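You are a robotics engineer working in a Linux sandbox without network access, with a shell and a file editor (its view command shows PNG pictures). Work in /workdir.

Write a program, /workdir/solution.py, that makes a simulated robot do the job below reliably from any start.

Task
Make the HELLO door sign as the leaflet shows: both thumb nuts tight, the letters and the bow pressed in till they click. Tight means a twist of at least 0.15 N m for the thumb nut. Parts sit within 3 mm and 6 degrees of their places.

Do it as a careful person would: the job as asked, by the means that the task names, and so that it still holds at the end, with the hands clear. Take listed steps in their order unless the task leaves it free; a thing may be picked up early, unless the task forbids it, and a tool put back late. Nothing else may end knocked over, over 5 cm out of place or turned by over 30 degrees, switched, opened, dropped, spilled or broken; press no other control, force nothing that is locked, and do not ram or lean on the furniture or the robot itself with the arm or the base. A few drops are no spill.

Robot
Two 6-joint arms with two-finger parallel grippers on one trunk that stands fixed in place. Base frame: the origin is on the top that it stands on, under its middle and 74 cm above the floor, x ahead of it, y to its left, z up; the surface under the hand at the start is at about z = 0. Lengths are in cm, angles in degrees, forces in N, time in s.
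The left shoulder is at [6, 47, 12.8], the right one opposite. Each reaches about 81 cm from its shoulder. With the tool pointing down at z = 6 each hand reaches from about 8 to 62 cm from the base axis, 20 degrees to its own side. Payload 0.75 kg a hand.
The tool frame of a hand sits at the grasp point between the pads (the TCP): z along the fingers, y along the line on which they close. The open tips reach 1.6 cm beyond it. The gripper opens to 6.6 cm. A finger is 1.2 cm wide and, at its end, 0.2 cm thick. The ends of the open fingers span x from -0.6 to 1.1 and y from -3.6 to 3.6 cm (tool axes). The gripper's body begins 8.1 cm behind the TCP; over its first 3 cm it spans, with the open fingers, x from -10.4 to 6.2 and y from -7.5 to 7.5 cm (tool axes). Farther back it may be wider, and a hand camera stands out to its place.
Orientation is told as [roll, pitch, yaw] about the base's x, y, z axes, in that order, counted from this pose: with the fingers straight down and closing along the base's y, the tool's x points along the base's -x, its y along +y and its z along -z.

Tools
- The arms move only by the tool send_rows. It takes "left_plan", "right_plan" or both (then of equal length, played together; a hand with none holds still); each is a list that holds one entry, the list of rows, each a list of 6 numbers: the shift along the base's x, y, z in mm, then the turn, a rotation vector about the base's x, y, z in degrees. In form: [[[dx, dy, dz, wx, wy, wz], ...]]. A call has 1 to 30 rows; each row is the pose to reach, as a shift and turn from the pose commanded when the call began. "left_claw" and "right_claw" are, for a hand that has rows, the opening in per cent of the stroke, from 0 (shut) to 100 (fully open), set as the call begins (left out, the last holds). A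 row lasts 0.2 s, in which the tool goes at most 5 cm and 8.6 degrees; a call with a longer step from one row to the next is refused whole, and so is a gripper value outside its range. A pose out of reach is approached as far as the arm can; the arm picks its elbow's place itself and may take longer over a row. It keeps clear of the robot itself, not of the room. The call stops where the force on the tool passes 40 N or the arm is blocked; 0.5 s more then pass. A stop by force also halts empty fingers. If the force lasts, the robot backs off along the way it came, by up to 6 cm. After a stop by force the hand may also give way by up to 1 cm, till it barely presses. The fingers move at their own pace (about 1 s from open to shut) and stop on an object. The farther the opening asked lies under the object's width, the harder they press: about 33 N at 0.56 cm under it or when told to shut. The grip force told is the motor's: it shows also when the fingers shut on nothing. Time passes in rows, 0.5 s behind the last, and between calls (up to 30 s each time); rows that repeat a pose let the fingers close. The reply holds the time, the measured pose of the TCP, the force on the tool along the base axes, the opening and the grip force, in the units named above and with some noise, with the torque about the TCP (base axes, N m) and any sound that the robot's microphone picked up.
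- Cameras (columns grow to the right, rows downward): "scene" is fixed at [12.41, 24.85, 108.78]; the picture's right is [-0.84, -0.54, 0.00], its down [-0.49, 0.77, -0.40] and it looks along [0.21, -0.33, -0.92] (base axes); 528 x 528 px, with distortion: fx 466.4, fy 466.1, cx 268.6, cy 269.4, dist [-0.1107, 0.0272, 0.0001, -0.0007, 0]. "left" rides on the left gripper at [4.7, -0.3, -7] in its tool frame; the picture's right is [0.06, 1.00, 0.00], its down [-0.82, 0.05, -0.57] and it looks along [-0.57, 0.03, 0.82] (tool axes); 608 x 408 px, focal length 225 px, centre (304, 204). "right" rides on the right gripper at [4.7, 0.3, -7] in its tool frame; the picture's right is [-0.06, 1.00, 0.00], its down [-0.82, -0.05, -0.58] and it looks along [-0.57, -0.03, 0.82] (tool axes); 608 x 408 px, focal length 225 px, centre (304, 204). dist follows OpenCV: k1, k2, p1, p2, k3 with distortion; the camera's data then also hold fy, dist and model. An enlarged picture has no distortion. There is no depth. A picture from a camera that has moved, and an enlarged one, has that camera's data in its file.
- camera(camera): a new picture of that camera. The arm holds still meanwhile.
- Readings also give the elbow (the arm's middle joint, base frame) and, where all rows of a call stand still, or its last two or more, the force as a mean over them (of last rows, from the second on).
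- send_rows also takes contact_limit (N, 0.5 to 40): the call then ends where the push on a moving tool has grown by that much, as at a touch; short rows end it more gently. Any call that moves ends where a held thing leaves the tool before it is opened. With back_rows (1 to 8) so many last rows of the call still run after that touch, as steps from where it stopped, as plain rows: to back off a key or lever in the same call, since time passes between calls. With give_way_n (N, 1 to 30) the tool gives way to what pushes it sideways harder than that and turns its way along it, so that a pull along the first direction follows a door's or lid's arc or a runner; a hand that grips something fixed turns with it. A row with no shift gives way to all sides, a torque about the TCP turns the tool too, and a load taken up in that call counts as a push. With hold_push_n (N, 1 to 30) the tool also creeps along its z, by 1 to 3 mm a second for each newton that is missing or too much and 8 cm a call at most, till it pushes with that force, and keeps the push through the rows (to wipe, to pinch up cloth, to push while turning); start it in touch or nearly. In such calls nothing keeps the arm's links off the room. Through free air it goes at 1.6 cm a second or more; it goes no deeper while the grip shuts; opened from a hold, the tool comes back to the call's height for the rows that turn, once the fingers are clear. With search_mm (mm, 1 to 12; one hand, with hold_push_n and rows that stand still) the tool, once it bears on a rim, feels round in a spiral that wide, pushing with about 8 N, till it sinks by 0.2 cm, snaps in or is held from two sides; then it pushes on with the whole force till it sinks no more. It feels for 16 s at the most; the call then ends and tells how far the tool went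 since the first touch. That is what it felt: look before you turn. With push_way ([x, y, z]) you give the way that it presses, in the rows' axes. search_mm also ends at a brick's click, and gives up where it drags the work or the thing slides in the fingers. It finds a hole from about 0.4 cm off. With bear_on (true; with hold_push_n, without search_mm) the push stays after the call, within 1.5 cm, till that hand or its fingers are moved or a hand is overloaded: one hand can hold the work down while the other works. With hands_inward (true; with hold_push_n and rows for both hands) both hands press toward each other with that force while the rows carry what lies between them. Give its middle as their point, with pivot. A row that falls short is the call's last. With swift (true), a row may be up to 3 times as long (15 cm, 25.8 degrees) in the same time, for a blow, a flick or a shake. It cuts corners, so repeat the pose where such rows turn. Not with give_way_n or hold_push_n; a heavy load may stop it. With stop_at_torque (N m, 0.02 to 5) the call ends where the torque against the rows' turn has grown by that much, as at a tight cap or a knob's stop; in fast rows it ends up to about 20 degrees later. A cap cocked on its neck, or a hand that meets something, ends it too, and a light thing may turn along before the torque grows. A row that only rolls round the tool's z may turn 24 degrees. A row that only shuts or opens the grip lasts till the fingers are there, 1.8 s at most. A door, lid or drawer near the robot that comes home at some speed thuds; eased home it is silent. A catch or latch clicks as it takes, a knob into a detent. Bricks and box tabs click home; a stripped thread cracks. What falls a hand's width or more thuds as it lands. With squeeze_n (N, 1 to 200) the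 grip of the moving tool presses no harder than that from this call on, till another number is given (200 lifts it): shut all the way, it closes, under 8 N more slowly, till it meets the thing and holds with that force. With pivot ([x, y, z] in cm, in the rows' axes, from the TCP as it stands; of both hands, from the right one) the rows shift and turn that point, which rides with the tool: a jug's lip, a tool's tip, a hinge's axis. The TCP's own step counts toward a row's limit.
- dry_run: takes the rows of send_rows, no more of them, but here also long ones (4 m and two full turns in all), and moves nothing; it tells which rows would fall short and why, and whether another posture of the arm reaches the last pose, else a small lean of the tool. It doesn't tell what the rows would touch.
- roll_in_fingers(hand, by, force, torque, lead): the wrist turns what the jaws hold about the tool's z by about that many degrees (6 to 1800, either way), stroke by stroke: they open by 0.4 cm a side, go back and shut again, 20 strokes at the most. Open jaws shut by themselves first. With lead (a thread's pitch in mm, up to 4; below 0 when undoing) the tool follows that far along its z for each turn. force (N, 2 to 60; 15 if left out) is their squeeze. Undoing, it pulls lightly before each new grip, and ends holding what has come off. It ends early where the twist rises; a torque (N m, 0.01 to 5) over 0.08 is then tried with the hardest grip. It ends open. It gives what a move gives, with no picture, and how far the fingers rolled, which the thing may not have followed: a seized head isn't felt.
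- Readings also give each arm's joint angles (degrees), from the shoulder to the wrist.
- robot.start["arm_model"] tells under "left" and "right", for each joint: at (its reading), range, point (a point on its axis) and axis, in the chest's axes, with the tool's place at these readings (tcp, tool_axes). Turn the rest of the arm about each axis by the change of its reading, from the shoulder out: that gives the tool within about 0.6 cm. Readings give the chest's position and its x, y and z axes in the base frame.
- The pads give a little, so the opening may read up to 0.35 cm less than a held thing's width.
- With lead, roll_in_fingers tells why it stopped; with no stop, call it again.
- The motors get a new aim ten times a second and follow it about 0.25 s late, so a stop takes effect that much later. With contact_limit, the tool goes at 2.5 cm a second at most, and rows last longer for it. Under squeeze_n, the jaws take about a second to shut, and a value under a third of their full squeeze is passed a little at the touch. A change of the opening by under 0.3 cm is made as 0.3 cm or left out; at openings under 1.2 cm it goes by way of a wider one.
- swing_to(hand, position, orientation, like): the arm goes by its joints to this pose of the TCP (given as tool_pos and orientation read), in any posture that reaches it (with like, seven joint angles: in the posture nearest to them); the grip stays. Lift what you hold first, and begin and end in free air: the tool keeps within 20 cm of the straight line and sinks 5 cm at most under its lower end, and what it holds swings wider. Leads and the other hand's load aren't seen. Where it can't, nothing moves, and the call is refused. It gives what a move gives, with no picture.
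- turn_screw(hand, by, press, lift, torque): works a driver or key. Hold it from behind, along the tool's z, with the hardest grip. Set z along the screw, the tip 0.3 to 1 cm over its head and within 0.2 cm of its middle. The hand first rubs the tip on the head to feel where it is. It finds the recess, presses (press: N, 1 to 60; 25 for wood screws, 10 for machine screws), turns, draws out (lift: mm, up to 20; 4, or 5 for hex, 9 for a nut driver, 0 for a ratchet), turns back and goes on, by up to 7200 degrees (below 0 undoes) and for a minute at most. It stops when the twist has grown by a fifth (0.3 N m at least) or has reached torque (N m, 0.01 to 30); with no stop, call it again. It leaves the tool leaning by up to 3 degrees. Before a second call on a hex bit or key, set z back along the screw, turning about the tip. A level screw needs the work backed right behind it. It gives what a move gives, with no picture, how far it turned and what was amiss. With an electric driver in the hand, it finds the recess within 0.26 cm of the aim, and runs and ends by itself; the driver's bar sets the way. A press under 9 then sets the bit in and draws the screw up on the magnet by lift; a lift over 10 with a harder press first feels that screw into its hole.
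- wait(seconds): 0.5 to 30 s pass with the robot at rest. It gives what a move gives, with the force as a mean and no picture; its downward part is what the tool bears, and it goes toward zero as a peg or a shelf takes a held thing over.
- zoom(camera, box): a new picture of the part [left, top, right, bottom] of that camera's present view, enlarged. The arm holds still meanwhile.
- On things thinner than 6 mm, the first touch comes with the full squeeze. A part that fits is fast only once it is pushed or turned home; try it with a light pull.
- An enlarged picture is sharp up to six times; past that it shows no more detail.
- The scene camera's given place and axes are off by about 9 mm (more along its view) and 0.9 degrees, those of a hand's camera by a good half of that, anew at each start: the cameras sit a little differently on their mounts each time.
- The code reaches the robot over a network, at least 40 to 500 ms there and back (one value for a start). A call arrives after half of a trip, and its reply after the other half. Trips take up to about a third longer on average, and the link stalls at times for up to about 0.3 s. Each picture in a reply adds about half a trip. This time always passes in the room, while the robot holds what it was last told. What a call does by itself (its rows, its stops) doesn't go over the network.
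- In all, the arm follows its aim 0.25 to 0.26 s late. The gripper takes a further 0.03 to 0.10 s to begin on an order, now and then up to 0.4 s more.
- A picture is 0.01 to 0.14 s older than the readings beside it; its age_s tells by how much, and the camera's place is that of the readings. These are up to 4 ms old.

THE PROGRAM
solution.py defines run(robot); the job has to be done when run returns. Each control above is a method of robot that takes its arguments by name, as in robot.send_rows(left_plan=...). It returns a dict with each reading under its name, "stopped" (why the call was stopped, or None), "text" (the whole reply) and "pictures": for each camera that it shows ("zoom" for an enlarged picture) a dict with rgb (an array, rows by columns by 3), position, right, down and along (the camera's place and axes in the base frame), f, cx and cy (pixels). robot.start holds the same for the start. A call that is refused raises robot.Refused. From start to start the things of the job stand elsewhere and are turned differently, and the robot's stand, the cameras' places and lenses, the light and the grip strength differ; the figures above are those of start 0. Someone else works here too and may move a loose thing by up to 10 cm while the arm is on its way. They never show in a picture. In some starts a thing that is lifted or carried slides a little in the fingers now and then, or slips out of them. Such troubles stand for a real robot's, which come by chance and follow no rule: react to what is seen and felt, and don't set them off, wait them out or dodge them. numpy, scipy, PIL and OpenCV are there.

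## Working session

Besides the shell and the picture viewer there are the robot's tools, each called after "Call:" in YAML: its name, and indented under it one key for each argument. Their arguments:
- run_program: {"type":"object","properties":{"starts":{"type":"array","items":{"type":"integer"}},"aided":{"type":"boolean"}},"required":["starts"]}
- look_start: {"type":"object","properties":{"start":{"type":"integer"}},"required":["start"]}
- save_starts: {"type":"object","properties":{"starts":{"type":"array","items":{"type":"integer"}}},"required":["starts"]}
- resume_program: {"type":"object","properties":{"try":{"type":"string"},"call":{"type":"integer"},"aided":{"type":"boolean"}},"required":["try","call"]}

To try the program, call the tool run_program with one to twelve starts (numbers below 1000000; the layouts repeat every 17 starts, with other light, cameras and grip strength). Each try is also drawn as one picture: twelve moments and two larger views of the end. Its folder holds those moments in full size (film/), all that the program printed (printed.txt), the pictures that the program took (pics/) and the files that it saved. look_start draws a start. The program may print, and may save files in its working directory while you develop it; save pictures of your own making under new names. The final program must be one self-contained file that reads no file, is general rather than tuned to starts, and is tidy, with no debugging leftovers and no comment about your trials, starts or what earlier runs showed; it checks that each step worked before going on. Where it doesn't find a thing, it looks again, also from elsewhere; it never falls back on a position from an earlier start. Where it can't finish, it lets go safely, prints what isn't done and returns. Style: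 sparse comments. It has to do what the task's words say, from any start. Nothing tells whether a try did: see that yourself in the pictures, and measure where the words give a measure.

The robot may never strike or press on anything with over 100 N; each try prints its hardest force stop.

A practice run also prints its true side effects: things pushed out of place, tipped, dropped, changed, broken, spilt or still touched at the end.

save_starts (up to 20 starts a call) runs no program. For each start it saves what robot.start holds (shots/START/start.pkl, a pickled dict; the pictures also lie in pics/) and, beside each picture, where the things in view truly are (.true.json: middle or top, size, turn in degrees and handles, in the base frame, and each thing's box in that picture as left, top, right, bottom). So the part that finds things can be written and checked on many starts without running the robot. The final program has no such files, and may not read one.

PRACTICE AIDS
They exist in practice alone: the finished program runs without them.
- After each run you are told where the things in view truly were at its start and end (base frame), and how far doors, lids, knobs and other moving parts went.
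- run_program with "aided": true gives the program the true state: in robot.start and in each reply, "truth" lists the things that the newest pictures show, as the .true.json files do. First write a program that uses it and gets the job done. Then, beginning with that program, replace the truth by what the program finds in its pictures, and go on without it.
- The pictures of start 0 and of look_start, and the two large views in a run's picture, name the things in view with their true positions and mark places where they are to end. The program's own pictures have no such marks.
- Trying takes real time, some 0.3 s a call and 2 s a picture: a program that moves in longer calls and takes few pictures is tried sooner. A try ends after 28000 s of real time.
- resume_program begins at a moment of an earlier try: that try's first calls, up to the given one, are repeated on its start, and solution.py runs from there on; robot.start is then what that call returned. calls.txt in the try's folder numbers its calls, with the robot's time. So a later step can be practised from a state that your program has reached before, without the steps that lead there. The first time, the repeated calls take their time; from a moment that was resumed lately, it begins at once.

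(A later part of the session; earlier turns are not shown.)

```bash
cd /workdir && sed -n 1225,1929p solution.py
```

```text
def tight(twists):
    """Whether these readings (N m) leave well over 0.15 once the wrist's friction and their noise are taken off."""
    return any(twist > 0.28 for twist in twists) or sum(twist > 0.245 for twist in twists) > 1


def load_cover(arm):
    """The load as a thing that hides others."""
    return [(SLAB if arm.load == "plank" else SHAPES[arm.load], arm.carried @ squash(arm.load, arm.opening))]


def kin(name):
    return list(LETTERS) if name in GLYPHS else [name]


class Goal:
    """Where a part may be set down; `fitted` is its name if that is its seat."""

    def __init__(self, T, fitted=None, cost=0.0):
        self.T, self.fitted, self.cost = T, fitted, cost


class Job:
    def __init__(self, robot):
        self.robot = robot
        self.left, self.right = Arm(robot, "left"), Arm(robot, "right")
        self.overview = Picture(robot.start["pictures"]["scene"])
        self.scene_fix = np.eye(4)
        self.round = None
        self.loose, self.placed, self.failed = [], [], []

    # ---- getting about

    def rest(self, arm):
        at = arm.shoulder * (1, 1, 0) + (28, 4 * np.sign(arm.shoulder[1]), 22)
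        if norm(arm.tool[:3, 3] - at) > 3:
            self.rise(arm)
            arm.swing(tool_down(at, 0))

    def headroom(self, arm, T):
        """The pose, raised as far as the arm can till the hand and its load pass over all that lies about."""
        missing = max((7.3 if arm.load else 9.4) - arm.extent(T)[1], 0)
        return next((U for U in (raised(T, by) for by in np.linspace(missing, 0, 5)) if arm.solve(U) is not None), T)

    def rise(self, arm):
        over = self.headroom(arm, arm.tool)
        if over[2, 3] > arm.tool[2, 3] + 0.5:
            arm.line(over, pace=0.7 if arm.load else 1)

    def travel(self, arm, T, opening=None):
        """Up, across and down; the other arm makes room first."""
        if arm.solve(T) is None:
            return False
        over, pace = self.headroom(arm, T), 0.7 if arm.load else 1
        self.rest(self.left if arm is self.right else self.right)
        self.rise(arm)
        return arm.swing(over, opening, pace) and (over[2, 3] < T[2, 3] + 0.01 or arm.line(T, pace=pace))

    def pose_cost(self, arm, T):
        """How awkward a pose is for the arm; infinite where it can't be taken."""
        along, up, height = apply(inv(self.round) @ T, BODY).T
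        over_sign = (np.abs(along) < 18) & (np.abs(up - 3) < 11) & bool(self.placed)
        q = arm.solve(T) if np.all(height > 1.4 + 2.6 * over_sign) else None
        if q is None or arm.solve(T @ pose(-Z * 3), q) is None:
            return np.inf
        into_leaflet = np.minimum(up - 17.5 - 0.5 * height, 27 - np.abs(along)).max()
        stretch = norm(apply(T, -Z * WRIST) - arm.shoulder)
        return (max(into_leaflet, 0) ** 2 / 2 + 6 * max(16.3 - arm.from_foot(q), 0) ** 2 + max(stretch - 55, 0) ** 2 / 4
                + max(abs(q[5]) / DEG - 150, 0) / 10 + (lean(T) / (25 * DEG)) ** 2)

    # ---- the round

    def scene(self, at=None, size=None):
        if at is None:
            pic = Picture(self.robot.camera(camera="scene")["pictures"]["scene"])
        else:
            frame = self.overview.box_round(level_ring(circle(size, 12) + at[:2], ROUND_TOP))
            pic = Picture(self.robot.zoom(camera="scene", box=frame)["pictures"]["zoom"])
        pic.pose = self.scene_fix @ pic.given
        return pic

    def survey(self, in_the_way=None):
        """Finds the round with the scene camera, which from then on is taken to be right about it."""
        if in_the_way:
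            self.rest(in_the_way)
        for _ in range(3):
            found = find_round(self.scene())
            pic = self.scene(found.T[:3, 3], 19)
            found = turn_round(pic, found.T, self.round, self.placed)
            if found.share > 0.5:
                middle = pic.on_level(pic.project(found.T[:3, 3]), ROUND_TOP)
                self.overview.pose = pose(middle - found.T[:3, 3]) @ self.scene_fix @ self.overview.given
                self.scene_fix = pose(middle - found.T[:3, 3]) @ self.scene_fix
                return self.move_round(flat(*middle, heading(found.T)))
            self.rest(self.left)
            self.rest(self.right)
        raise Trouble("the round is not to be seen")

    def move_round(self, T):
        for part in self.placed:
            part.T = T @ inv(self.round) @ part.T
        self.round = T

    def calibrate(self, arm):
        """Learns where the camera sits and how the readings err, from pictures of the fingers and the round."""
        inward = unit((self.round[:3, 3] - arm.shoulder) * (1, 1, 0))
        reach = min(norm((self.round[:3, 3] - arm.shoulder)[:2]), 53)
        at = arm.shoulder * (1, 1, 0) + inward * reach + Z * 13
        out = np.arctan2(inward[1], inward[0])
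        for back in (4, 9, 14):
            self.travel(arm, tool_down(at - inward * back, out), 2.6)
            narrow = arm.picture()
            arm.grip(STROKE)
            share = arm.calibrate_mount([arm.picture(), narrow])
            if share > 0.6:
                break
        for turned, aside in ((0, 0), (70, 8), (-70, -8), (35, -4), (-35, 4)):
            if len(arm.sightings) == 3:
                break
            if turned:
                arm.swing(tool_down(at - inward * 2 + np.cross(Z, inward) * aside, out + turned * DEG))
            pic = arm.picture()
            sights = [Sight(pic, shape) for shape in (DISC, STUDS, PEG)]
            sd = [2, 2, 1, 0.08, 0.08, 0.08]
            tries = [self.round] + slide(sights[:1], self.round, 4, np.array([-8, -4, 0, 4, 8]) * DEG, 2)
            found = max((fit(sights, fit(sights[:1], T, sd, (30, 20, 12, 6), self.round).T, sd, (6, 3, 3), self.round)
                         for T in tries), key=lambda f: f.share)
            if found.share > 0.6:
                arm.calibrate_joints(pic, found.T, self.round)
        if not arm.sightings:
            raise Trouble(f"the {arm.side} hand's camera doesn't show the round")

    def covers(self):
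        return [(SLAB if p.name == "plank" else p.shape, p.T) for p in self.placed]

    def sign(self, pic, covers, T):
        """What the picture would show of the round at this pose, and of the plank on it."""
        fixed = [(shape, T @ inv(self.round) @ U) for shape, U in self.covers()]
        return ([Sight(pic, shape, covers + fixed) for shape in (DISC, STUDS, PEG)]
                + [Sight(pic, p.shape, covers + fixed[1:], inv(self.round) @ p.T) for p in self.placed[:1]])

    def see_round(self, pic, covers):
        """Follows the round, which lies loose, and what is fixed on it. Tells whether it was seen."""
        def follow(T):
            for _ in range(4):
                found = fit(self.sign(pic, covers, T), T, [0.4, 0.4, 0.1, 0.003, 0.003, 0.025], (14, 8, 4, 3))
                if norm(gap(T, found.T)[:2]) < 0.1:
                    break
                T = flat(*found.T[:2, 3], self.round[2, 3], heading(found.T))
            return found

        found = follow(self.round)
        if found.share < 0.85 or found.sd[:2].max() > 0.1:
            rough = [Sight(pic, DISC, covers)] + self.sign(pic, covers, self.round)[2:]
            tries = slide(rough, self.round, 3, np.arange(-9, 10, 3) * DEG, 3)
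            found = max([found] + [follow(T) for T in tries], key=lambda f: f.share)
        seen = found.share > 0.7 and found.count > 50 and found.sd[:2].max() < 0.1
        if seen:
            self.move_round(flat(*found.T[:3, 3], heading(found.T)))
        return seen

    def landmarks(self, pic, goal, covers, whole):
        """What the picture would show of the plank, or of the whole sign, in the goal's frame."""
        sights = [Sight(pic, SHAPES["plank"], covers + self.covers()[1:], inv(goal) @ self.placed[0].T)]
        if whole:
            sights += [Sight(pic, DISC, covers + self.covers(), inv(goal) @ self.round)]
            sights += [Sight(pic, p.shape, covers, inv(goal) @ p.T) for p in self.placed if p.name in GLYPHS]
        return sights

    def see_sign(self, pic, goal, covers, whole):
        """The shift that brings the goal to where the picture shows the plank, or the whole sign; None if it doesn't."""
        sights = self.landmarks(pic, goal, covers, whole)
        reach = int(pic.f / 50) + 4
        found = fit(sights, goal, [0.15, 0.15, 0.1, 0.002, 0.002, 0.01], (reach, reach // 2 + 1, 4, 3), spacing=3)
        return flat(*found.T[:3, 3], heading(found.T)) @ inv(goal) if found.share > 0.5 else None

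    def see_mouth(self, name, goal, pic, covers):
        """The goal, set right by what an enlarged picture shows of the stud or the peg."""
        if name == "nut":
            sights = [Sight(pic, STUD_END, covers, pose(-Z * PLANK_TOP))]
        else:
            sights = [Sight(pic, shape, covers, inv(goal) @ self.round) for shape in PEG_CLOSE[name]]
        reach = int(pic.f / 50) + 4
        found = fit(sights, goal, [0.15, 0.15, 0.03, 0.002, 0.002, 0.002], (reach, reach // 2 + 1, 4, 3), spacing=3)
        return flat(*found.T[:3, 3], heading(goal)) if found.share > 0.5 else goal

    # ---- the loose parts

    def ground(self, point):
        """The height at which a loose part would lie there. None behind the round, where the leaflet shows printed ones."""
        along, up, _ = apply(inv(self.round), point)
        if np.hypot(along, up) < ROUND_RADIUS:
            under = [p for p in self.placed if p.name in ("plank", *GLYPHS) and outside(p.shape, p.T, [point])[0, :2].max() < 0.5]
            return max((p.T[2, 3] + p.shape.a[:, 2].max() for p in under), default=ROUND_TOP)
        if -30 < up < (20.5 if abs(along) < 22 else 32) and abs(along) < 62:
            return BOARD_TOP

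    def notice(self, pic, names, at, span, least=0.72):
        for part in search(pic, names, at, span, self.ground):
            self.remember(part, least)

    def remember(self, part, least):
        names = kin(part.name)
        if part.score > least and all(norm(part.middle - p.middle) > 2 for p in self.placed if p.name in names):
            same = [p for p in self.known(names) if norm((p.middle - part.middle)[:2]) < LYING[p.name][0]]
            if all(part.score > p.score for p in same):
                self.loose = [p for p in self.loose if p not in same] + [part]

    def known(self, names):
        """The loose parts of these names: first those on the round, where they are in the way, and the clearest."""
        on_round = lambda p: norm((p.middle - self.round[:3, 3])[:2]) < ROUND_RADIUS
        return sorted((p for p in self.loose if p.name in names), key=lambda p: -p.score - 0.3 * on_round(p))

    def look_round(self, name):
        """Looks for parts with the scene camera, then with the hands' cameras, until this one is found."""
        likely = self.right if kin(name) in KINDS["right"] else self.left
        kinds = KINDS[likely.side]
        for arm in (likely, self.left if likely is self.right else self.right):
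            side = 1 if arm is self.right else -1
            self.rest(arm)
            at = apply(self.round, (31 * side, 0, 0))
            pic = self.scene(at, 25)
            for kind in kinds:
                self.notice(pic, kind, at, 26)
            for along, up in ((38, 0), (25, 0), (45, -12), (45, 12), (25, 14), (25, -14), (8, 0), (8, -16), (0, 8)):
                if self.known([name]):
                    return
                at = apply(self.round, (along * side, up, 0))
                if self.travel(arm, viewpoint(at, 25, side * np.pi / 2), STROKE):
                    pic = arm.picture()
                    for kind in kinds:
                        self.notice(pic, kind, at, 24)
        if not self.known([name]):
            raise Trouble(f"no {name} is to be seen")

    def look_at(self, arm, at, height, yaw):
        """A picture from over the point, turned as near this way as the arm likes."""
        views = []
        for turned in np.array([0, 30, -30, 60, -60, 90, -90, 130, -130, 180]) * DEG:
            T = pose(rot(Z * (yaw + turned)) @ X * -1.5) @ viewpoint(at, height, yaw + turned) @ turn(Y * 10 * DEG)
            views.append((self.pose_cost(arm, T) + 2 * abs(turned), T))
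        cost, T = min(views, key=lambda view: view[0])
        if cost == np.inf:
            out = (at - arm.shoulder) * (1, 1, 0)
            T = viewpoint(arm.shoulder * (1, 1, 0) + unit(out) * min(norm(out), 50), height + 3, np.arctan2(out[1], out[0]))
        self.travel(arm, T, STROKE)
        return arm.picture()

    def inspect(self, arm, part, G, misses):
        """Looks at a part from over it, and after each miss from another side. Returns what lies there now, and the picture."""
        half = LYING[part.name][0]
        pic = self.look_at(arm, part.middle, 9 + 0.6 * half + 3 * (misses % 3), heading(part.T @ G @ pose(R=DOWN)) + misses * 80 * DEG)
        self.loose.remove(part)
        self.notice(pic, kin(part.name), part.middle, 13, 0.66)
        self.remember(refit(pic, part, 1.2, True), 0.45 if part.on_edge else 0.66)
        near = [p for p in self.known([part.name]) if norm(p.middle - part.middle) < half + 1]
        if near and part.name in ("nut", "bow"):
            near[0].T = (self.nut_stance if part.name == "nut" else self.bow_stance)(arm, near[0])
        return (near[0] if near else None), pic

    def bow_stance(self, arm, bow):
        """The bow's pose by an enlarged picture, which shows whether its pin is down or up."""
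        pic = arm.picture(apply(bow.T, FRAME["bow"] * 1.25))
        fits = [fit_close(pic, "bow", T, [0.3, 0.3, 0.3, 0.1, 0.1, 0.05]) for T in (bow.T, turned_over("bow", bow.T))]
        best = max(fits, key=lambda f: f.share)
        return best.T if best.share > 0.6 else bow.T

    def nut_stance(self, arm, nut):
        """A nut's pose by enlarged pictures; the bore tells its ends apart."""
        base = pose(-nut.shape.middle)
        frame = nut.middle + 1.5 * apply(base, FRAME["nut"])
        pic = arm.picture(frame)
        upright = nut.T if nut.T[2, 2] > 0.7 else pose(nut.middle) @ base
        standing = fit_close(pic, "nut", upright, [0.3, 0.3, 0.3, 0.1, 0.1, 0.05])
        if standing.share > 0.6 and shows_bore(pic, standing.T @ pose(Z * NUT_TOP)):
            out = nut.middle - arm.shoulder
            return turned_over("nut", flat(*standing.T[:3, 3], np.arctan2(out[1], out[0])))
        if standing.share > 0.75:
            return standing.T
        along = flat(*nut.middle, flute_heading(pic, nut.middle))
        rolled = fit_rolled(pic, [along @ S @ turn(Y * np.pi / 2) for S in spins(2)])
        if rolled.share < max(standing.share - 0.1, 0.48):
            return upright
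        ends = [rolled.T, rolled.T @ turn(Y * np.pi)]
        views = [tool_down(T[:3, 3] - 7 * T[:3, 2] + 8 * Z, np.arctan2(T[1, 2], T[0, 2])) for T in ends]
        near = int(np.argmin([self.pose_cost(arm, T) for T in views]))
        self.travel(arm, views[near])
        pic = arm.picture(frame)
< truncated lines 290-389 >
...     return False
        self.failed.append(part.T @ G)
        if not arm.swing(part.T @ G @ pose(-Z * 3.2), open_for(name)):
            return False
        pic = arm.picture(apply(part.T, FRAME[name] * 1.25) if name in FRAME else None)
        found = fit_close(pic, name, part.T, [0.25, 0.25, 0.25, 0.07, 0.07, 0.05], [Sight(first, part.shape)] if name != "nut" else [])
        if found.share < 0.45:
            part.score -= 0.2
            return False
        T = part.T = found.T
        if T[2, 2] > np.cos(3 * DEG):
            T = pose(part.middle, align(T[:3, 2], Z) @ T[:3, :3]) @ pose(-part.shape.middle)
        arm.settle(T @ G @ pose(-Z * 2), 0.15, 2)
        if not (arm.line(T @ G, pace=0.5) and arm.settle(T @ G, 0.13, 5)):
            self.let_go(arm, name)
            return False
        held = squared(name, inv(arm.tool) @ T)
        arm.grip(0, rows=7, squeeze_n=200)
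        if not fills(name, held, arm.opening):
            self.let_go(arm, name)
            return False
        self.loose.remove(part)
        self.failed.pop()
        arm.load, arm.held = name, held
        arm.line(raised(arm.tool, 3.5), pace=0.6)
        return True

    def in_hand(self, arm, pic):
        """Measures where the load sits in the fingers now. Tells whether it shows there."""
        name = arm.load
        sd = [0.2, 0.05, 0.2, 0.01, 0.03, 0.02] if name == "bow" else [0.2, 0.2, 0.2, 0.04, 0.04, 0.04]
        found = fit_close(pic, name, pic.tool @ arm.held, sd, form=squash(name, pic.opening))
        if found.share > 0.55:
            arm.held = inv(pic.tool) @ found.T
        return found.share > 0.55

    def stage(self, arm, stages):
        """Lays the load down on the round."""
        T = self.best_goal(arm, stages, arm.held)[0] @ inv(arm.held)
        self.travel(arm, self.headroom(arm, T))
        pic = arm.picture()
        self.in_hand(arm, pic)
        goal, cost = self.best_goal(arm, stages, arm.held)
        if cost < np.inf:
            T = goal @ inv(arm.held)
            arm.swing(self.headroom(arm, T), pace=0.7)
        arm.line(raised(T, 0.6), pace=0.5)
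        arm.line(raised(T, -0.1), pace=0.3, free=False)
        self.loose.append(Part(arm.load, arm.carried, 0.99))
        tipped = lean(arm.carried) > 45 * DEG
        self.let_go(arm, arm.load)
        if tipped:
            arm.line(arm.tool @ pose(-Z * 4.5), pace=0.4, free=False)

    def let_go(self, arm, name):
        arm.unload()
        arm.grip(max(open_for(name), arm.opening), rows=4)
        arm.line(arm.tool @ pose(-Z * 4), pace=0.6, free=False)

    # ---- fitting

    def enter(self, arm, name, seat):
        """Brings the load into the mouth of its seat. Returns its goal, or None."""
        mouth, within, half = ENTRY[name][:3]
        twin = inv(seat()) @ self.best_goal(arm, [Goal(seat() @ S, name) for S in twins(name)], arm.held)[0]
        surveyed = False
        for attempt in range(6):
            view = self.beside(name, seat() @ twin @ inv(arm.held))
            if attempt:
                arm.line(raised(arm.tool, max(view[2, 3] - arm.tool[2, 3], 0)), pace=0.4, free=False)
            near = norm(gap(arm.tool, view)[:3]) < 5 and attempt
            if not (arm.swing(view, pace=0.7) if near else self.travel(arm, view)):
                continue
            wide = close = arm.picture()
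            surveyed = not (self.see_round(wide, load_cover(arm)) or surveyed)
            if surveyed:
                self.survey(arm)
                continue
            goal = seat() @ twin
            if name != "plank":
                close = arm.picture(np.r_[apply(arm.carried, FRAME[name]), apply(goal, level_ring(box(3.2, 3.2), mouth / 2))])
            if not self.in_hand(arm, close) or self.best_goal(arm, [Goal(goal, name)], arm.held)[1] > 35:
                break
            if name != "plank":
                goal = self.take_aim(arm, name, goal, wide, close)
            if goal is None:
                continue
            astray = within * np.sqrt(max(attempt - 1, 0)) * rot(Z * 2.4 * attempt) @ X
            if arm.line_up(raised(goal @ pose(astray), mouth), within, half) and self.sink(arm, goal):
                return goal

    def take_aim(self, arm, name, goal, wide, close):
        """Hovers over the seat. Returns the goal as pictures from beside it and from there show it, or None."""
        mouth, within, half, _, clear = ENTRY[name]
        letter = name in GLYPHS
        before = self.see_sign(wide, goal, load_cover(arm), not letter)
        if before is None:
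            return None
        if letter:
            self.placed[0].T, goal, before = before @ self.placed[0].T, before @ goal, np.eye(4)
        else:
            goal = self.see_mouth(name, goal, close, load_cover(arm))
            arm.line(raised(goal @ inv(arm.held), clear - 0.3))
        arm.line_up(raised(goal, mouth), 4 * within, half)
        close = arm.picture(apply(goal, FRAME[name] * ((2, 1.3, 1) if letter else (1.2, 1.2, 2))))
        if not self.in_hand(arm, close):
            return None
        after = self.see_sign(close if letter else arm.picture(), goal, load_cover(arm), not letter)
        return None if after is None else after @ inv(before) @ goal

    def sink(self, arm, goal):
        """Lowers the load onto the rim of its seat, and feels for the way in if it stays there. Tells whether it went in."""
        rim = goal[2, 3] + ENTRY[arm.load][0]
        ways = [lambda: arm.lower(rim - 0.6), lambda: arm.lower(rim - 1.0)]
        for way in ways + ([] if arm.load in ("plank", "nut") else [arm.feel]):
            way()
            depth = rim - arm.carried[2, 3]
            if depth > (0.05 if arm.load == "nut" else 0.22):
                return True
        return arm.load == "nut" and self.caught(arm, goal)

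    def caught(self, arm, goal):
        """Whether the nut has taken hold of its stud; lifted a little, it then takes that side of the sign along."""
        low = arm.carried[2, 3]
        arm.lower(low + 1.1)
        pic, lift = arm.picture(), arm.carried[2, 3] - low
        inward = (self.round - goal)[:3, 3] * (1, 1, 0)
        lifted = pose(goal[:3, 3] + Z * lift, rot(np.cross(Z, unit(inward)) * lift / (norm(inward) + ROUND_RADIUS)) @ goal[:3, :3])
        sights = self.landmarks(pic, goal, load_cover(arm), True)
        found = max((fit(sights, T, [0.3, 0.3, 0.3, 0.02, 0.02, 0.02], (12, 8, 4, 3)) for T in (goal, lifted)), key=lambda f: f.share)
        if lift > 0.4 and found.share > 0.6 and found.T[2, 3] - goal[2, 3] < 0.25 * lift:
            return False
        arm.lower(low - 0.3)
        return True

    def slide_down(self, arm, goal):
        """Lets a load that has entered down to its seat, or as far as it goes freely, and leaves it there."""
        for _ in range(3):
            height = arm.carried[2, 3] - goal[2, 3]
            if height < 0.15:
                break
            arm.line(raised(arm.tool, -height - 0.3), pace=0.25, free=False)
        self.let_go(arm, arm.load)

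    def seated(self, arm, name, goal):
        """The part's pose, if a picture shows it in its seat."""
        expected = raised(goal, 0.4 * (name == "nut"))
        pic = arm.picture(apply(expected, FRAME[name] * 1.25) if name in FRAME else None)
        found = fit_close(pic, name, expected, [0.3, 0.3, 0.4, 0.03, 0.03, 0.03])
        miss = gap(goal, found.T)
        if found.share > 0.55 and norm(miss[:2]) < (0.8 if name == "nut" else 0.45) and -0.3 < miss[2] < PROUD[name]:
            if lean(found.T) < (1.5 if name == "plank" else 8) * DEG:
                return found.T

    def lay(self, arm, name, goal):
        T = self.seated(arm, name, goal)
        if T is None:
            raise Slip
        return flat(*T[:2, 3], goal[2, 3], heading(T))

    def click(self, arm, name, goal):
        """Presses the part with the fingertips, harder and harder, till it is heard to snap in."""
        x, opening, top = PRESS[name]
        for _ in range(3):
            T = self.seated(arm, name, goal)
            if arm.snapped:
                return goal
            if T is None:
                break
            poses = [pose(apply(T, (x, 0, top)), (goal @ S)[:3, :3] @ DOWN) @ pose((-PAD[0], 0, -TIP)) for S in spins(2)]
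            T = min(poses, key=lambda U: self.pose_cost(arm, U) + 2 * norm(gap(arm.tool, U)[3:]))
            arm.swing(raised(T, 1.5), opening)
            arm.settle(raised(T, 0.5), 0.12, 3)
            arm.lower(T[2, 3] - 0.6)
            for force in (14, 22, 30, 36, 44):
                if not arm.snapped:
                    arm.press(force)
            arm.line(raised(arm.tool, 3), pace=0.6, free=False)
            arm.grip(open_for(name))
        if arm.snapped:
            return goal
        raise Slip

    def screw(self, arm, name, goal):
        """Runs a nut that sits on its stud down with the wrist, stroke by stroke, till it is tight."""
        twists, centred = [], True
        for _ in range(16):
            if not arm.load:
                T = self.seated(arm, name, goal)
                if T is None:
                    break
                goal = flat(*T[:2, 3], goal[2, 3], 0)
                if tight(twists):
                    if T[2, 3] < goal[2, 3] + 0.45:
                        self.let_go(arm, name)
                        return goal
                    twists = []
                # the wrist's axis runs along the pads' edge; for the last degrees their middle holds better
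                inward = PAD[0] if twists else 0 if centred else 0.1
                T = tool_down(goal[:3, 3] + Z * (0.75 + TIP), heading(arm.tool @ pose(R=DOWN))) @ pose(-X * inward)
                if arm.tool[2, 3] > T[2, 3] + 1:
                    arm.swing(raised(T, 3), 4.4)
                    arm.settle(raised(T, 2.2), 0.15, 2)
                arm.settle(T, 0.14, 3)
                arm.grip(0, rows=4, squeeze_n=26)
            arm.unload()
            arm.lower(arm.tool[2, 3] - 0.4)
            if twists or self.spin(arm):
                twists = self.tighten(arm, twists)
            centred = arm.opening > NUT_CORE
            arm.grip(4.4, rows=1)
            if not centred:
                arm.line(raised(arm.tool, 3), pace=0.6, free=False)
            if not tight(twists):
                arm.roll(-SWEEP, 24 * DEG)
        raise Slip

    def spin(self, arm):
        """Turns the nut till it resists or the wrist goes no further. Tells whether it resists."""
        while arm.aim[5] < SWEEP - 15 * DEG and arm.opening > NUT_CORE:
            if not arm.roll(min(arm.aim[5] + SWEEP + 2 * DEG, SWEEP), 8 * DEG, stop_at_torque=0.08) or arm.twist() > SNUG:
                return True
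            arm.roll(arm.aim[5] - 2 * DEG, 8 * DEG)
        return False

    def tighten(self, arm, twists):
        """Turns on by small steps with the hardest grip. Returns all twists read, or none if the nut runs freely."""
        for turns in range(10):
            if tight(twists) or arm.opening < NUT_CORE - 0.15 or arm.aim[5] > SWEEP + 8 * DEG:
                break
            arm.roll(arm.aim[5] + 5 * DEG, 3 * DEG, 0, squeeze_n=200)
            twist = arm.twist()
            arm.grip(None, rows=1)
            twists = twists + [(twist + arm.twist()) / 2]
            if turns == 3 and max(twists[-4:]) < 0.13:
                twists = []
                break
        arm.roll(arm.q[5] - 0.3 * DEG, 8 * DEG)
        return twists

    def install(self, name, seat, finish):
        """Fetches a part and fits it; whenever it gets away, finds it again and goes on from there."""
        goal = None
        for _ in range(7):
            nearer = norm(seat()[:3, 3] - self.right.shoulder) - norm(seat()[:3, 3] - self.left.shoulder)
            arm = self.left if nearer > (0 if name == "nut" else 3) else self.right
            goals = [Goal(seat() @ S, name) for S in twins(name)]
            try:
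                if goal is None:
                    self.fetch(arm, name, goals)
                    arm.snapped = False
                    goal = self.enter(arm, name, seat)
                    if goal is None:
                        self.stage(arm, self.stages(name, arm, goals))
                        continue
                    if name != "nut":
                        self.slide_down(arm, goal)
                return self.placed.append(Part(name, finish(arm, name, goal)))
            except Slip:
                goal = self.recover(name, seat, arm)
        raise Trouble(f"the {name} won't go into its place")

    def recover(self, name, seat, fitter):
        """Looks for a part that got away: in its seat, which is then returned, and under the hand that lost it."""
        arm = next((a for a in (self.left, self.right) if a.load), fitter)
        at = arm.tool[:3, 3]
        at[2] = self.ground(at) or BOARD_TOP
        self.let_go(arm, name)
        yaw, height = heading(arm.tool @ pose(R=DOWN)), 0.6 * LYING[name][0]
        if arm is fitter and norm((at - seat()[:3, 3])[:2]) < 6:
            for _ in range(2):
                if self.see_round(self.look_at(arm, seat()[:3, 3], 7 + height, yaw), [(SHAPES[name], seat())]):
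                    break
                self.survey(arm)
            if self.seated(arm, name, seat()) is not None:
                return seat()
        for turned in (0, np.pi / 2, -np.pi / 2):
            pic = self.look_at(arm, at, 12 + height, yaw + turned)
            self.notice(pic, kin(name), at, 15, 0.66)
            if any(norm(p.middle - at) < 15 for p in self.known([name])):
                break

    def steps(self):
        on_round = lambda *at: lambda: self.round @ pose(at)
        pocket = lambda slot: lambda: self.placed[0].T @ pose(((slot - 2) * LETTER_PITCH, 0, PLANK_TOP - POCKET_DEPTH))
        return ([("plank", on_round(0, STUD_Y, 0), self.lay)]
                + [("nut", on_round(side * STUD_X, STUD_Y, PLANK_TOP), self.screw) for side in (1, -1)]
                + [(name, pocket(slot), self.click) for slot, name in enumerate("HELLO")]
                + [("leaf", on_round(0, PEG_Y, 0), self.lay), ("bow", on_round(0, PEG_Y, BOW_SEAT), self.click)])

    def build(self):
        self.survey()
        for arm in (self.right, self.left):
            self.calibrate(arm)
        for name, seat, finish in self.steps():
            self.install(name, seat, finish)

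    def leave(self):
        """Lays down whatever is still held, and takes the hands away."""
        for arm in (self.left, self.right):
            try:
                if arm.load:
                    arm.lower(self.ground(arm.tool[:3, 3]) or 0)
                    self.let_go(arm, arm.load)
            except Slip:
                arm.unload()
            self.rest(arm)


def run(robot):
    job = Job(robot)
    try:
        job.build()
        print("The sign is made.")
    except Exception as trouble:
        print(f"Stopped: {trouble}. Not fitted:", ", ".join(name for name, *_ in job.steps()[len(job.placed):]))
    job.leave()
```

```bash
cd /workdir && ls runs/048_start120/pics | head -8 && python3 - <<'E'
from PIL import Image
a=Image.open('runs/048_start120/film/00_0s.png');b=Image.open('runs/048_start120/film/11_1499s.png')
print(a.size)
W,H=a.size
box=(int(W*.12),int(H*.33),int(W*.72),int(H*.68))
o=Image.new('RGB',(1100,1290))
for i,im in enumerate((a,b)):
    o.paste(im.crop(box).resize((1100,642),Image.LANCZOS),(0,i*646))
o.save('/tmp/cmp120.png')
E
```

```text
000_left.json
000_left.png
000_right.json
000_right.png
000_scene.json
000_scene.png
001_scene.json
001_scene.png
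(640, 400)
```

```bash
cd /workdir && python3 - <<'E'
from PIL import Image
import glob,os
a=Image.open('runs/048_start120/film/00_0s.png');b=Image.open('runs/048_start120/film/11_1499s.png')
o=Image.new('RGB',(1100,1140))
for i,im in enumerate((a,b)):
    o.paste(im.crop((170,125,470,280)).resize((1100,568),Image.LANCZOS),(0,i*572))
o.save('/tmp/cmp120.png')
E
awk '$2>430 && $2<930' runs/048_start120/calls.txt | awk '$4!="send_rows"' | tr '\n' ';' | head -c 3000; echo; ls runs/048_start120/pics | grep png | tr '\n' ' ' | head -c 3000
```

```text
190 432.9 s camera;191 433.6 s zoom;193 436.3 s zoom;204 458.7 s camera;213 482.4 s camera;214 483.1 s zoom;216 489.6 s zoom;224 504.6 s camera;225 505.2 s zoom;228 509.5 s zoom;229 510.2 s camera;234 518.4 s camera;237 522.7 s camera;238 523.2 s zoom;241 527.9 s zoom;242 528.5 s camera;247 536.8 s camera;250 541.1 s camera;251 541.6 s zoom;254 546.1 s zoom;255 546.6 s camera;261 556.5 s camera;264 560.7 s camera;265 561.2 s zoom;268 565.6 s zoom;269 566.2 s camera;277 579.4 s camera;280 583.6 s camera;281 584.3 s zoom;284 588.8 s zoom;285 589.4 s camera;291 599.4 s camera;294 603.6 s camera;295 604.1 s zoom;298 609.8 s camera;306 624.9 s camera;307 625.6 s zoom;309 629.0 s zoom;318 645.8 s camera;319 646.3 s zoom;322 650.7 s zoom;323 651.2 s camera;333 667.7 s camera;336 671.9 s camera;337 672.5 s zoom;340 676.8 s zoom;341 677.4 s camera;355 708.5 s zoom;366 741.0 s zoom;377 770.4 s zoom;387 798.8 s zoom;397 827.6 s zoom;407 856.0 s zoom;418 884.3 s zoom;432 903.0 s zoom;438 917.9 s camera;440 921.4 s zoom;
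000_left.png 000_right.png 000_scene.png 001_scene.png 002_zoom.png 006_right.png 008_right.png 009_right.png 012_right.png 015_right.png 019_left.png 021_left.png 022_left.png 025_left.png 028_left.png 031_zoom.png 034_left.png 036_left.png 050_left.png 062_right.png 065_right.png 076_right.png 089_right.png 092_zoom.png 095_right.png 096_zoom.png 098_zoom.png 111_right.png 115_scene.png 116_zoom.png 121_right.png 122_zoom.png 126_zoom.png 127_right.png 139_zoom.png 151_zoom.png 163_zoom.png 174_zoom.png 186_zoom.png 197_zoom.png 210_zoom.png 223_zoom.png 230_right.png 231_zoom.png 233_zoom.png 245_right.png 254_left.png 255_zoom.png 258_zoom.png 266_left.png 267_zoom.png 271_zoom.png 272_left.png 277_left.png 280_left.png 281_zoom.png 284_zoom.png 285_left.png 291_left.png 294_left.png 295_zoom.png 298_zoom.png 299_left.png 305_left.png 308_left.png 309_zoom.png 313_zoom.png 314_left.png 322_left.png 325_left.png 326_zoom.png 329_zoom.png 330_left.png 337_left.png 340_left.png 341_zoom.png 344_left.png 352_left.png 353_zoom.png 356_zoom.png 365_left.png 366_zoom.png 369_zoom.png 370_left.png 381_left.png 384_left.png 385_zoom.png 388_zoom.png 389_left.png 404_zoom.png 416_zoom.png 427_zoom.png 438_zoom.png 449_zoom.png 459_zoom.png 471_zoom.png 485_zoom.png 492_right.png 494_zoom.png 503_right.png 504_zoom.png 506_zoom.png 514_zoom.png 523_zoom.png 527_right.png 529_zoom.png 539_right.png 540_zoom.png 542_zoom.png 555_zoom.png 558_right.png 560_zoom.png 569_right.png 570_zoom.png 572_zoom.png 583_zoom.png 594_zoom.png 597_right.png 599_zoom.png 609_right.png 610_zoom.png 613_zoom.png 620_zoom.png 631_zoom.png 635_right.png 637_zoom.png 648_right.png 649_zoom.png 651_zoom.png 659_zoom.png 665_zoom.png 669_left.png 671_zoom.png 679_left.png 689_right.png 691_zoom.png 701_right.png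 702_zoom.png 706_zoom.png 707_right.png 716_zoom.png 720_right.png 721_zoom.png 722_zoom.png 725_left.png 726_zoom.png 728_zoom.png 738_left.png 748_right.png 749_zoom.png 751_zoom.png 761_right.png 762_zoom.png 765_zoom.png 766_right.png 775_zoom.png 783_zoom.png 
```

View /tmp/cmp120.png

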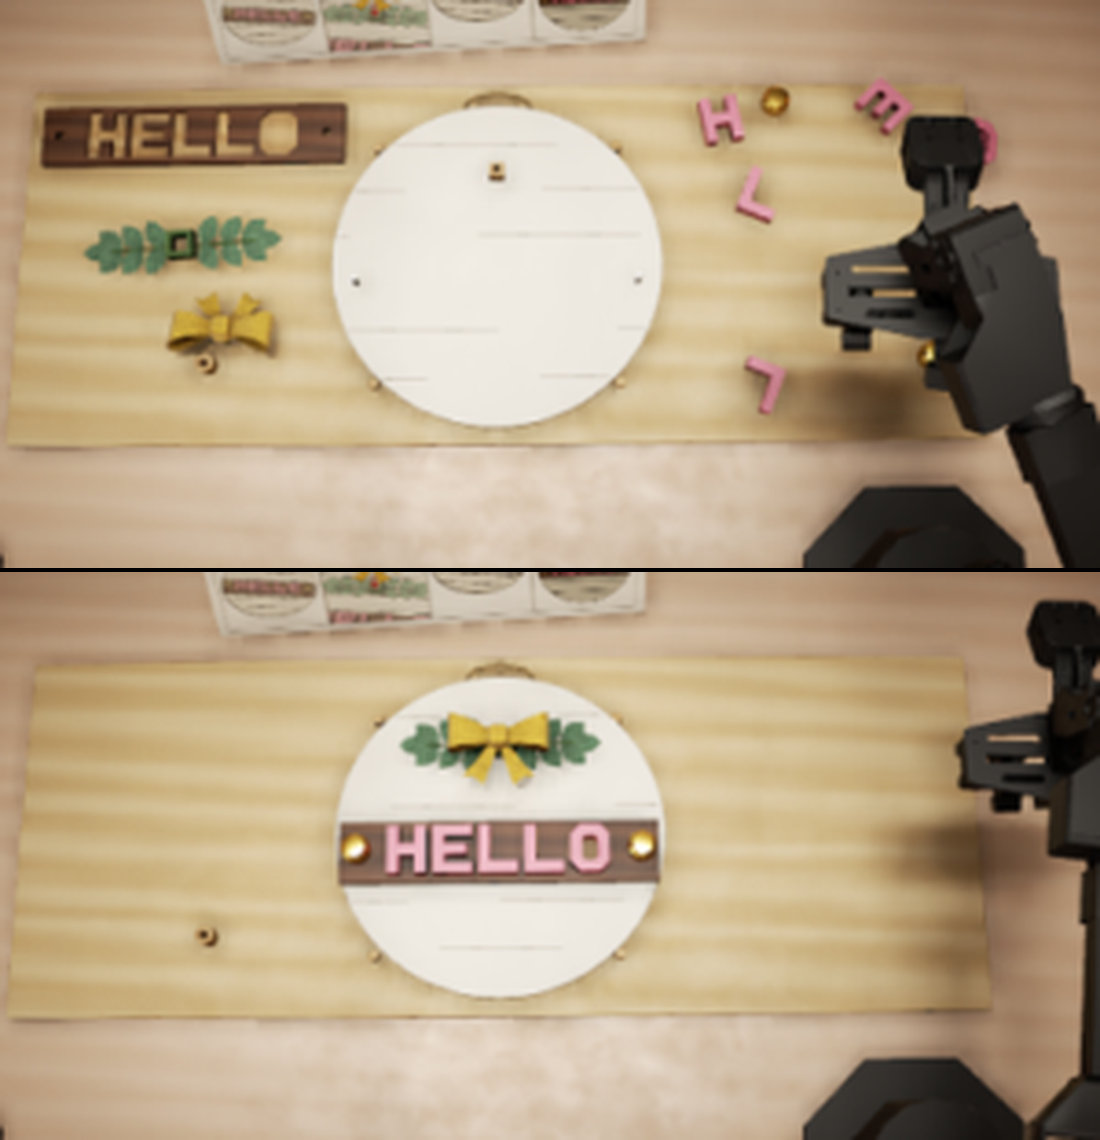

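```bash
cd /workdir && python3 - <<'E'
import json,glob,os
for d in sorted(glob.glob('runs/048_start*')):
    seq=[]
    for f in sorted(glob.glob(d+'/pics/*.json')):
        n=os.path.basename(f)[:-5]
        k,c=n.split('_')
        if c=='zoom' or int(k)<1: continue
        j=json.load(open(f))
        p=j.get('position')
        seq.append('S' if c=='scene' else f"{int(k)}{c[0]}({p[0]:.0f},{p[1]:.0f},{p[2]:.0f})")
    print(d[-3:],' '.join(seq[11:]))
    print()
E
```

```text
109 34l(51,23,27) 36l(51,27,14) 47l(31,-9,17) 59r(30,-11,28) 62r(30,-10,14) 72r(34,-12,14) 79r(35,-12,15) 86r(36,-39,19) 101r(35,-20,15) 107r(35,-17,14) 167r(38,-20,19) 227r(15,-32,19) 239r(26,5,17) 249l(26,-2,21) 263l(34,3,15) 268l(32,2,14) 377r(30,-50,20) 388r(34,-5,15) 416r(38,-28,20) 426r(35,1,16) 458r(28,-26,20) 469r(35,-3,15) 486r(55,-50,20) 497r(35,-7,16) 525r(35,-42,20) 536r(35,-12,15) 564l(35,13,25) 575l(28,1,17) 584r(27,-8,25) 597r(41,-5,14) 602r(45,-4,14) 617l(18,13,23) 629l(32,-4,17) 640r(31,-7,24) 652r(41,-5,17) 657r(45,-4,16)

110 34l(57,24,27) 36l(54,25,13) 49l(30,2,16) 63r(37,-3,28) 66r(31,-7,14) 77r(35,-14,14) 88r(35,-13,16) 94r(37,-53,20) 109r(36,-21,15) 114r(36,-18,14) 222r(28,-41,20) 233r(27,4,17) 243l(26,-2,21) 255l(34,3,15) 260l(32,1,14) 360r(50,-48,20) 372r(36,2,16) 398r(33,-46,20) 408r(36,-1,16) 424r(53,-41,20) 440r(36,-4,16) 459r(25,-29,20) 470r(36,-7,16) 496r(20,-39,20) 508r(35,-22,16) 525l(39,16,25) 536l(28,1,17) 545r(29,-9,25) 559r(42,-6,15) 565r(46,-5,14) 576l(15,18,24) 580l(23,17,23) 584l(15,18,23) 587l(14,18,24) 601l(32,-5,18) 611r(31,-9,24) 623r(42,-6,17) 628r(46,-5,16)

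111 32l(52,33,27) 34l(52,31,13) 45l(32,-7,16) 58r(36,-6,28) 60r(31,-7,14) 73r(35,-14,14) 84r(35,-14,15) 90r(40,-34,20) 104r(36,-21,15) 109r(36,-18,14) 218r(32,-30,20) 229r(27,4,17) 239l(26,-2,21) 250l(34,4,15) 256l(32,1,14) 356r(37,-41,20) 366r(36,1,16) 394r(17,-37,20) 407r(35,-10,16) 439r(26,-34,20) 450r(36,-4,16) 480r(43,-24,20) 491r(36,-16,16) 515r(34,-47,20) 525r(35,-22,16) 547l(40,17,26) 557l(29,1,17) 568r(29,-9,26) 579r(42,-6,14) 584r(46,-5,14) 597l(23,17,24) 608l(33,-4,18) 620r(32,-8,24) 632r(42,-6,17) 637r(46,-5,16)

112 34l(50,15,26) 36l(50,18,13) 47l(31,-9,17) 59r(31,-1,28) 62r(31,-2,14) 73r(36,-5,14) 85r(36,-5,15) 91r(40,-29,20) 98r(32,-48,20) 113r(36,-21,15) 118r(36,-18,14) 235r(40,-32,20) 237r(42,-41,23) 249r(27,4,16) 258l(26,-2,21) 270l(34,3,14) 275l(31,2,14) 387r(19,-27,20) 397r(36,2,16) 422r(38,-50,20) 433r(35,-1,16) 460r(28,-49,20) 471r(35,-4,16) 496r(15,-38,20) 507r(30,-7,17) 515r(27,-11,21) 526r(35,-8,16) 550r(61,-35,20) 563r(27,-11,17) 571r(27,-11,21) 585r(35,-13,16) 599l(39,16,26) 610l(28,-10,17) 620r(28,-12,25) 632r(42,-6,14) 637r(46,-5,14) 649r(20,-4,22) 661r(41,-12,17) 666r(45,-13,15)

113 34l(51,15,27) 36l(51,16,13) 47l(31,-7,17) 60r(35,-6,28) 62r(30,-7,14) 72r(35,-13,14) 81r(35,-13,15) 87r(37,-54,34) 90r(36,-56,20) 105r(34,-23,15) 111r(31,-24,14) 211r(32,-51,20) 218r(32,-52,20) 220r(40,-53,22) 231r(27,4,16) 241l(26,-2,22) 254l(34,3,15) 259l(32,2,14) 359r(23,-45,20) 369r(36,2,16) 392r(51,-57,20) 403r(35,-1,16) 429r(19,-32,20) 440r(35,-4,16) 463r(58,-34,20) 475r(35,-10,16) 500r(50,-45,20) 510r(36,-13,16) 541l(40,16,25) 552l(28,0,17) 562r(28,-9,26) 573r(42,-6,15) 578r(46,-5,14) 598l(13,16,24) 602l(22,18,23) 606l(13,17,23) 618l(31,-6,18) 628r(31,-10,24) 640r(42,-6,17) 646r(46,-5,16)

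114 34l(51,14,26) 36l(50,15,13) 52l(33,13,32) 56l(45,6,28) 59l(42,6,14) 70l(37,16,33) 75l(48,8,28) 79l(44,6,14) 88l(31,-8,16) 100r(35,-6,28) 102r(30,-7,14) 111r(35,-13,14) 118r(35,-13,15) 124r(33,-34,20) 137r(36,-20,15) 142r(36,-18,14) 242r(15,-27,20) 254r(24,0,17) 264l(32,2,21) 277l(34,2,14) 282l(31,1,14) 389r(39,-45,21) 400r(36,3,16) 421r(40,-57,20) 432r(35,-0,16) 462r(20,-29,20) 468r(53,-27,21) 480r(34,-12,16) 508r(29,-30,20) 510r(27,-37,23) 524r(35,-8,16) 550r(49,-44,20) 564r(35,-22,15) 591l(39,16,24) 605l(28,-0,15) 615r(28,-9,25) 627r(41,-5,15) 632r(46,-5,15) 645r(16,-2,22) 661r(42,-6,18) 667r(46,-5,17)

115 34l(48,24,27) 36l(48,26,13) 46l(31,-7,17) 59r(32,2,28) 61r(32,1,14) 72r(36,-5,14) 84r(36,-5,15) 90r(19,-39,20) 105r(36,-21,15) 110r(36,-18,14) 223r(28,-50,20) 230r(28,-52,20) 232r(36,-57,23) 243r(27,4,17) 253l(33,3,21) 265l(34,4,15) 270l(32,2,15) 368r(56,-47,20) 379r(36,2,16) 398r(30,-34,20) 409r(36,-1,16) 439r(22,-46,20) 449r(36,-13,16) 465r(45,-46,20) 475r(36,-8,16) 489r(38,-43,20) 499r(36,-13,16) 515l(33,23,24) 525l(30,-8,17) 536r(29,-10,26) 548r(37,-5,29) 550r(36,-5,29) 563r(42,-6,15) 567r(31,-3,17) 575r(30,-3,25) 585r(42,-6,15) 591r(47,-5,14) 600l(20,15,23) 612l(32,-4,17) 624r(33,-8,24) 636r(43,-6,17) 642r(47,-5,16)

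116 34l(51,16,29) 36l(51,17,14) 48l(32,-6,17) 60r(31,3,28) 63r(31,2,13) 74r(36,-4,14) 81r(36,-4,15) 87r(36,-30,20) 101r(35,-20,14) 106r(35,-17,14) 211r(28,-30,20) 222r(27,4,16) 232l(26,-2,22) 246l(34,4,16) 251l(32,3,15) 359r(30,-38,19) 369r(36,3,15) 395r(22,-48,20) 410r(36,-8,16) 429r(34,-41,20) 439r(36,-12,16) 456r(33,-54,20) 466r(36,-16,16) 497r(52,-36,20) 512r(36,-13,15) 538l(41,20,26) 547l(30,-7,18) 556r(30,-9,26) 568r(42,-5,14) 573r(46,-4,13) 589r(47,-4,22) 594l(20,27,23) 597l(20,27,22) 610l(32,-3,17) 622r(32,-7,24) 635r(41,-6,17) 640r(45,-4,15)

117 30l(28,1,20) 36l(47,31,28) 38l(53,27,13) 49l(31,-7,16) 62r(36,-7,28) 64r(30,-8,14) 74r(35,-14,14) 84r(35,-14,15) 90r(37,-54,34) 93r(35,-46,20) 99r(35,-49,20) 102r(31,-44,23) 115r(36,-21,15) 120r(36,-18,14) 233r(37,-54,34) 235r(37,-41,34) 237r(17,-30,20) 249r(16,-29,22) 251r(11,-32,20) 265r(30,-2,18) 275r(27,2,21) 287r(27,4,17) 296l(26,-2,21) 308l(34,3,15) 313l(31,2,14) 435r(51,-45,21) 445r(36,2,16) 463r(41,-52,20) 474r(35,-10,16) 489r(49,-43,20) 500r(36,-4,16) 526r(35,-40,20) 537r(36,-8,16) 559r(18,-46,20) 570r(28,-5,18) 579r(27,-11,21) 590r(36,-13,16) 615l(35,13,24) 624l(29,-8,17) 634r(28,-9,25) 645r(42,-6,15) 650r(46,-5,14) 663r(17,-3,22) 676r(42,-6,18) 681r(46,-5,16)

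118 34l(43,25,28) 37l(52,16,13) 46l(32,-7,16) 60r(36,-3,29) 63r(30,-7,14) 74r(35,-13,14) 81r(35,-13,15) 87r(36,-53,20) 104r(36,-20,14) 109r(36,-17,14) 216r(45,-54,19) 227r(27,4,16) 237l(27,-1,21) 249l(36,3,15) 254l(34,0,14) 343r(34,-45,20) 355r(36,2,15) 374r(38,-35,20) 385r(36,-1,15) 405r(48,-35,20) 417r(36,-4,16) 437r(14,-38,20) 448r(35,-15,17) 477r(52,-51,20) 487r(36,-14,16) 515l(39,26,26) 526l(29,2,16) 536r(29,-9,26) 547r(42,-6,15) 552r(46,-5,14) 564l(19,17,24) 580l(33,-4,17) 592r(32,-8,24) 603r(42,-6,17) 608r(46,-5,16)

119 34l(51,16,27) 36l(51,17,13) 45l(32,-6,16) 57r(31,3,29) 60r(31,2,14) 72r(35,-5,14) 81r(35,-5,15) 88r(36,-47,20) 101r(35,-20,15) 106r(35,-18,14) 219r(17,-35,20) 231r(27,4,17) 241l(27,-1,21) 253l(35,4,15) 258l(32,2,14) 365r(55,-38,20) 379r(35,-7,16) 405r(49,-46,20) 418r(35,-1,16) 436r(25,-49,20) 448r(35,-4,16) 479r(61,-43,21) 492r(35,-8,16) 510r(48,-46,20) 522r(36,-13,16) 543l(34,29,26) 555l(30,-8,17) 565r(29,-9,25) 578r(42,-6,15) 583r(46,-4,14) 601r(15,-2,22) 619r(46,-5,21) 622r(42,-6,25) 624r(41,-5,25) 638r(42,-8,18) 643r(46,-6,17)

120 34l(50,14,27) 36l(50,18,13) 50l(30,-10,16) 62r(31,-1,30) 65r(30,-2,15) 76r(35,-4,15) 89r(35,-4,15) 95r(24,-49,19) 111r(35,-20,15) S 121r(35,-20,15) 127r(35,-17,15) 230r(54,-39,20) 245r(24,-2,16) 254l(32,1,21) 266l(34,2,15) 272l(31,1,13) 277l(31,1,14) 280l(34,3,15) 285l(32,1,14) 291l(32,1,15) 294l(34,3,15) 299l(32,2,14) 305l(32,1,14) 308l(34,3,15) 314l(32,2,14) 322l(32,2,15) 325l(35,3,15) 330l(32,2,14) 337l(32,2,15) 340l(35,4,15) 344l(25,-0,17) 352l(26,-3,20) 365l(34,3,14) 370l(31,1,13) 381l(31,1,14) 384l(34,3,14) 389l(31,2,13) 492r(50,-27,21) 503r(35,3,16) 527r(55,-50,20) 539r(34,-0,16) 558r(45,-30,21) 569r(34,-3,16) 597r(23,-36,19) 609r(34,-7,16) 635r(48,-60,19) 648r(34,-13,17) 669l(39,15,25) 679l(28,-9,17) 689r(28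,-8,25) 701r(41,-5,15) 707r(45,-4,14) 720r(45,-5,23) 725l(32,11,23) 738l(32,-6,17) 748r(31,-7,24) 761r(42,-6,18) 766r(46,-5,16)
```

```bash
cd /workdir && python3 - <<'E'
from PIL import Image, ImageDraw
d='runs/048_start120/pics/'
names='267_zoom 271_zoom 277_left 284_zoom 298_zoom 313_zoom 329_zoom 341_zoom 352_left 369_zoom 388_zoom 404_zoom'.split()
o=Image.new('RGB',(4*380,3*255))
for i,n in enumerate(names):
    im=Image.open(d+n+'.png').convert('RGB').resize((380,255)); ImageDraw.Draw(im).text((4,4),n,fill=(255,0,0))
    o.paste(im,(i%4*380,i//4*255))
o.save('/tmp/nut120.png')
E
```

```text
(no output)
```

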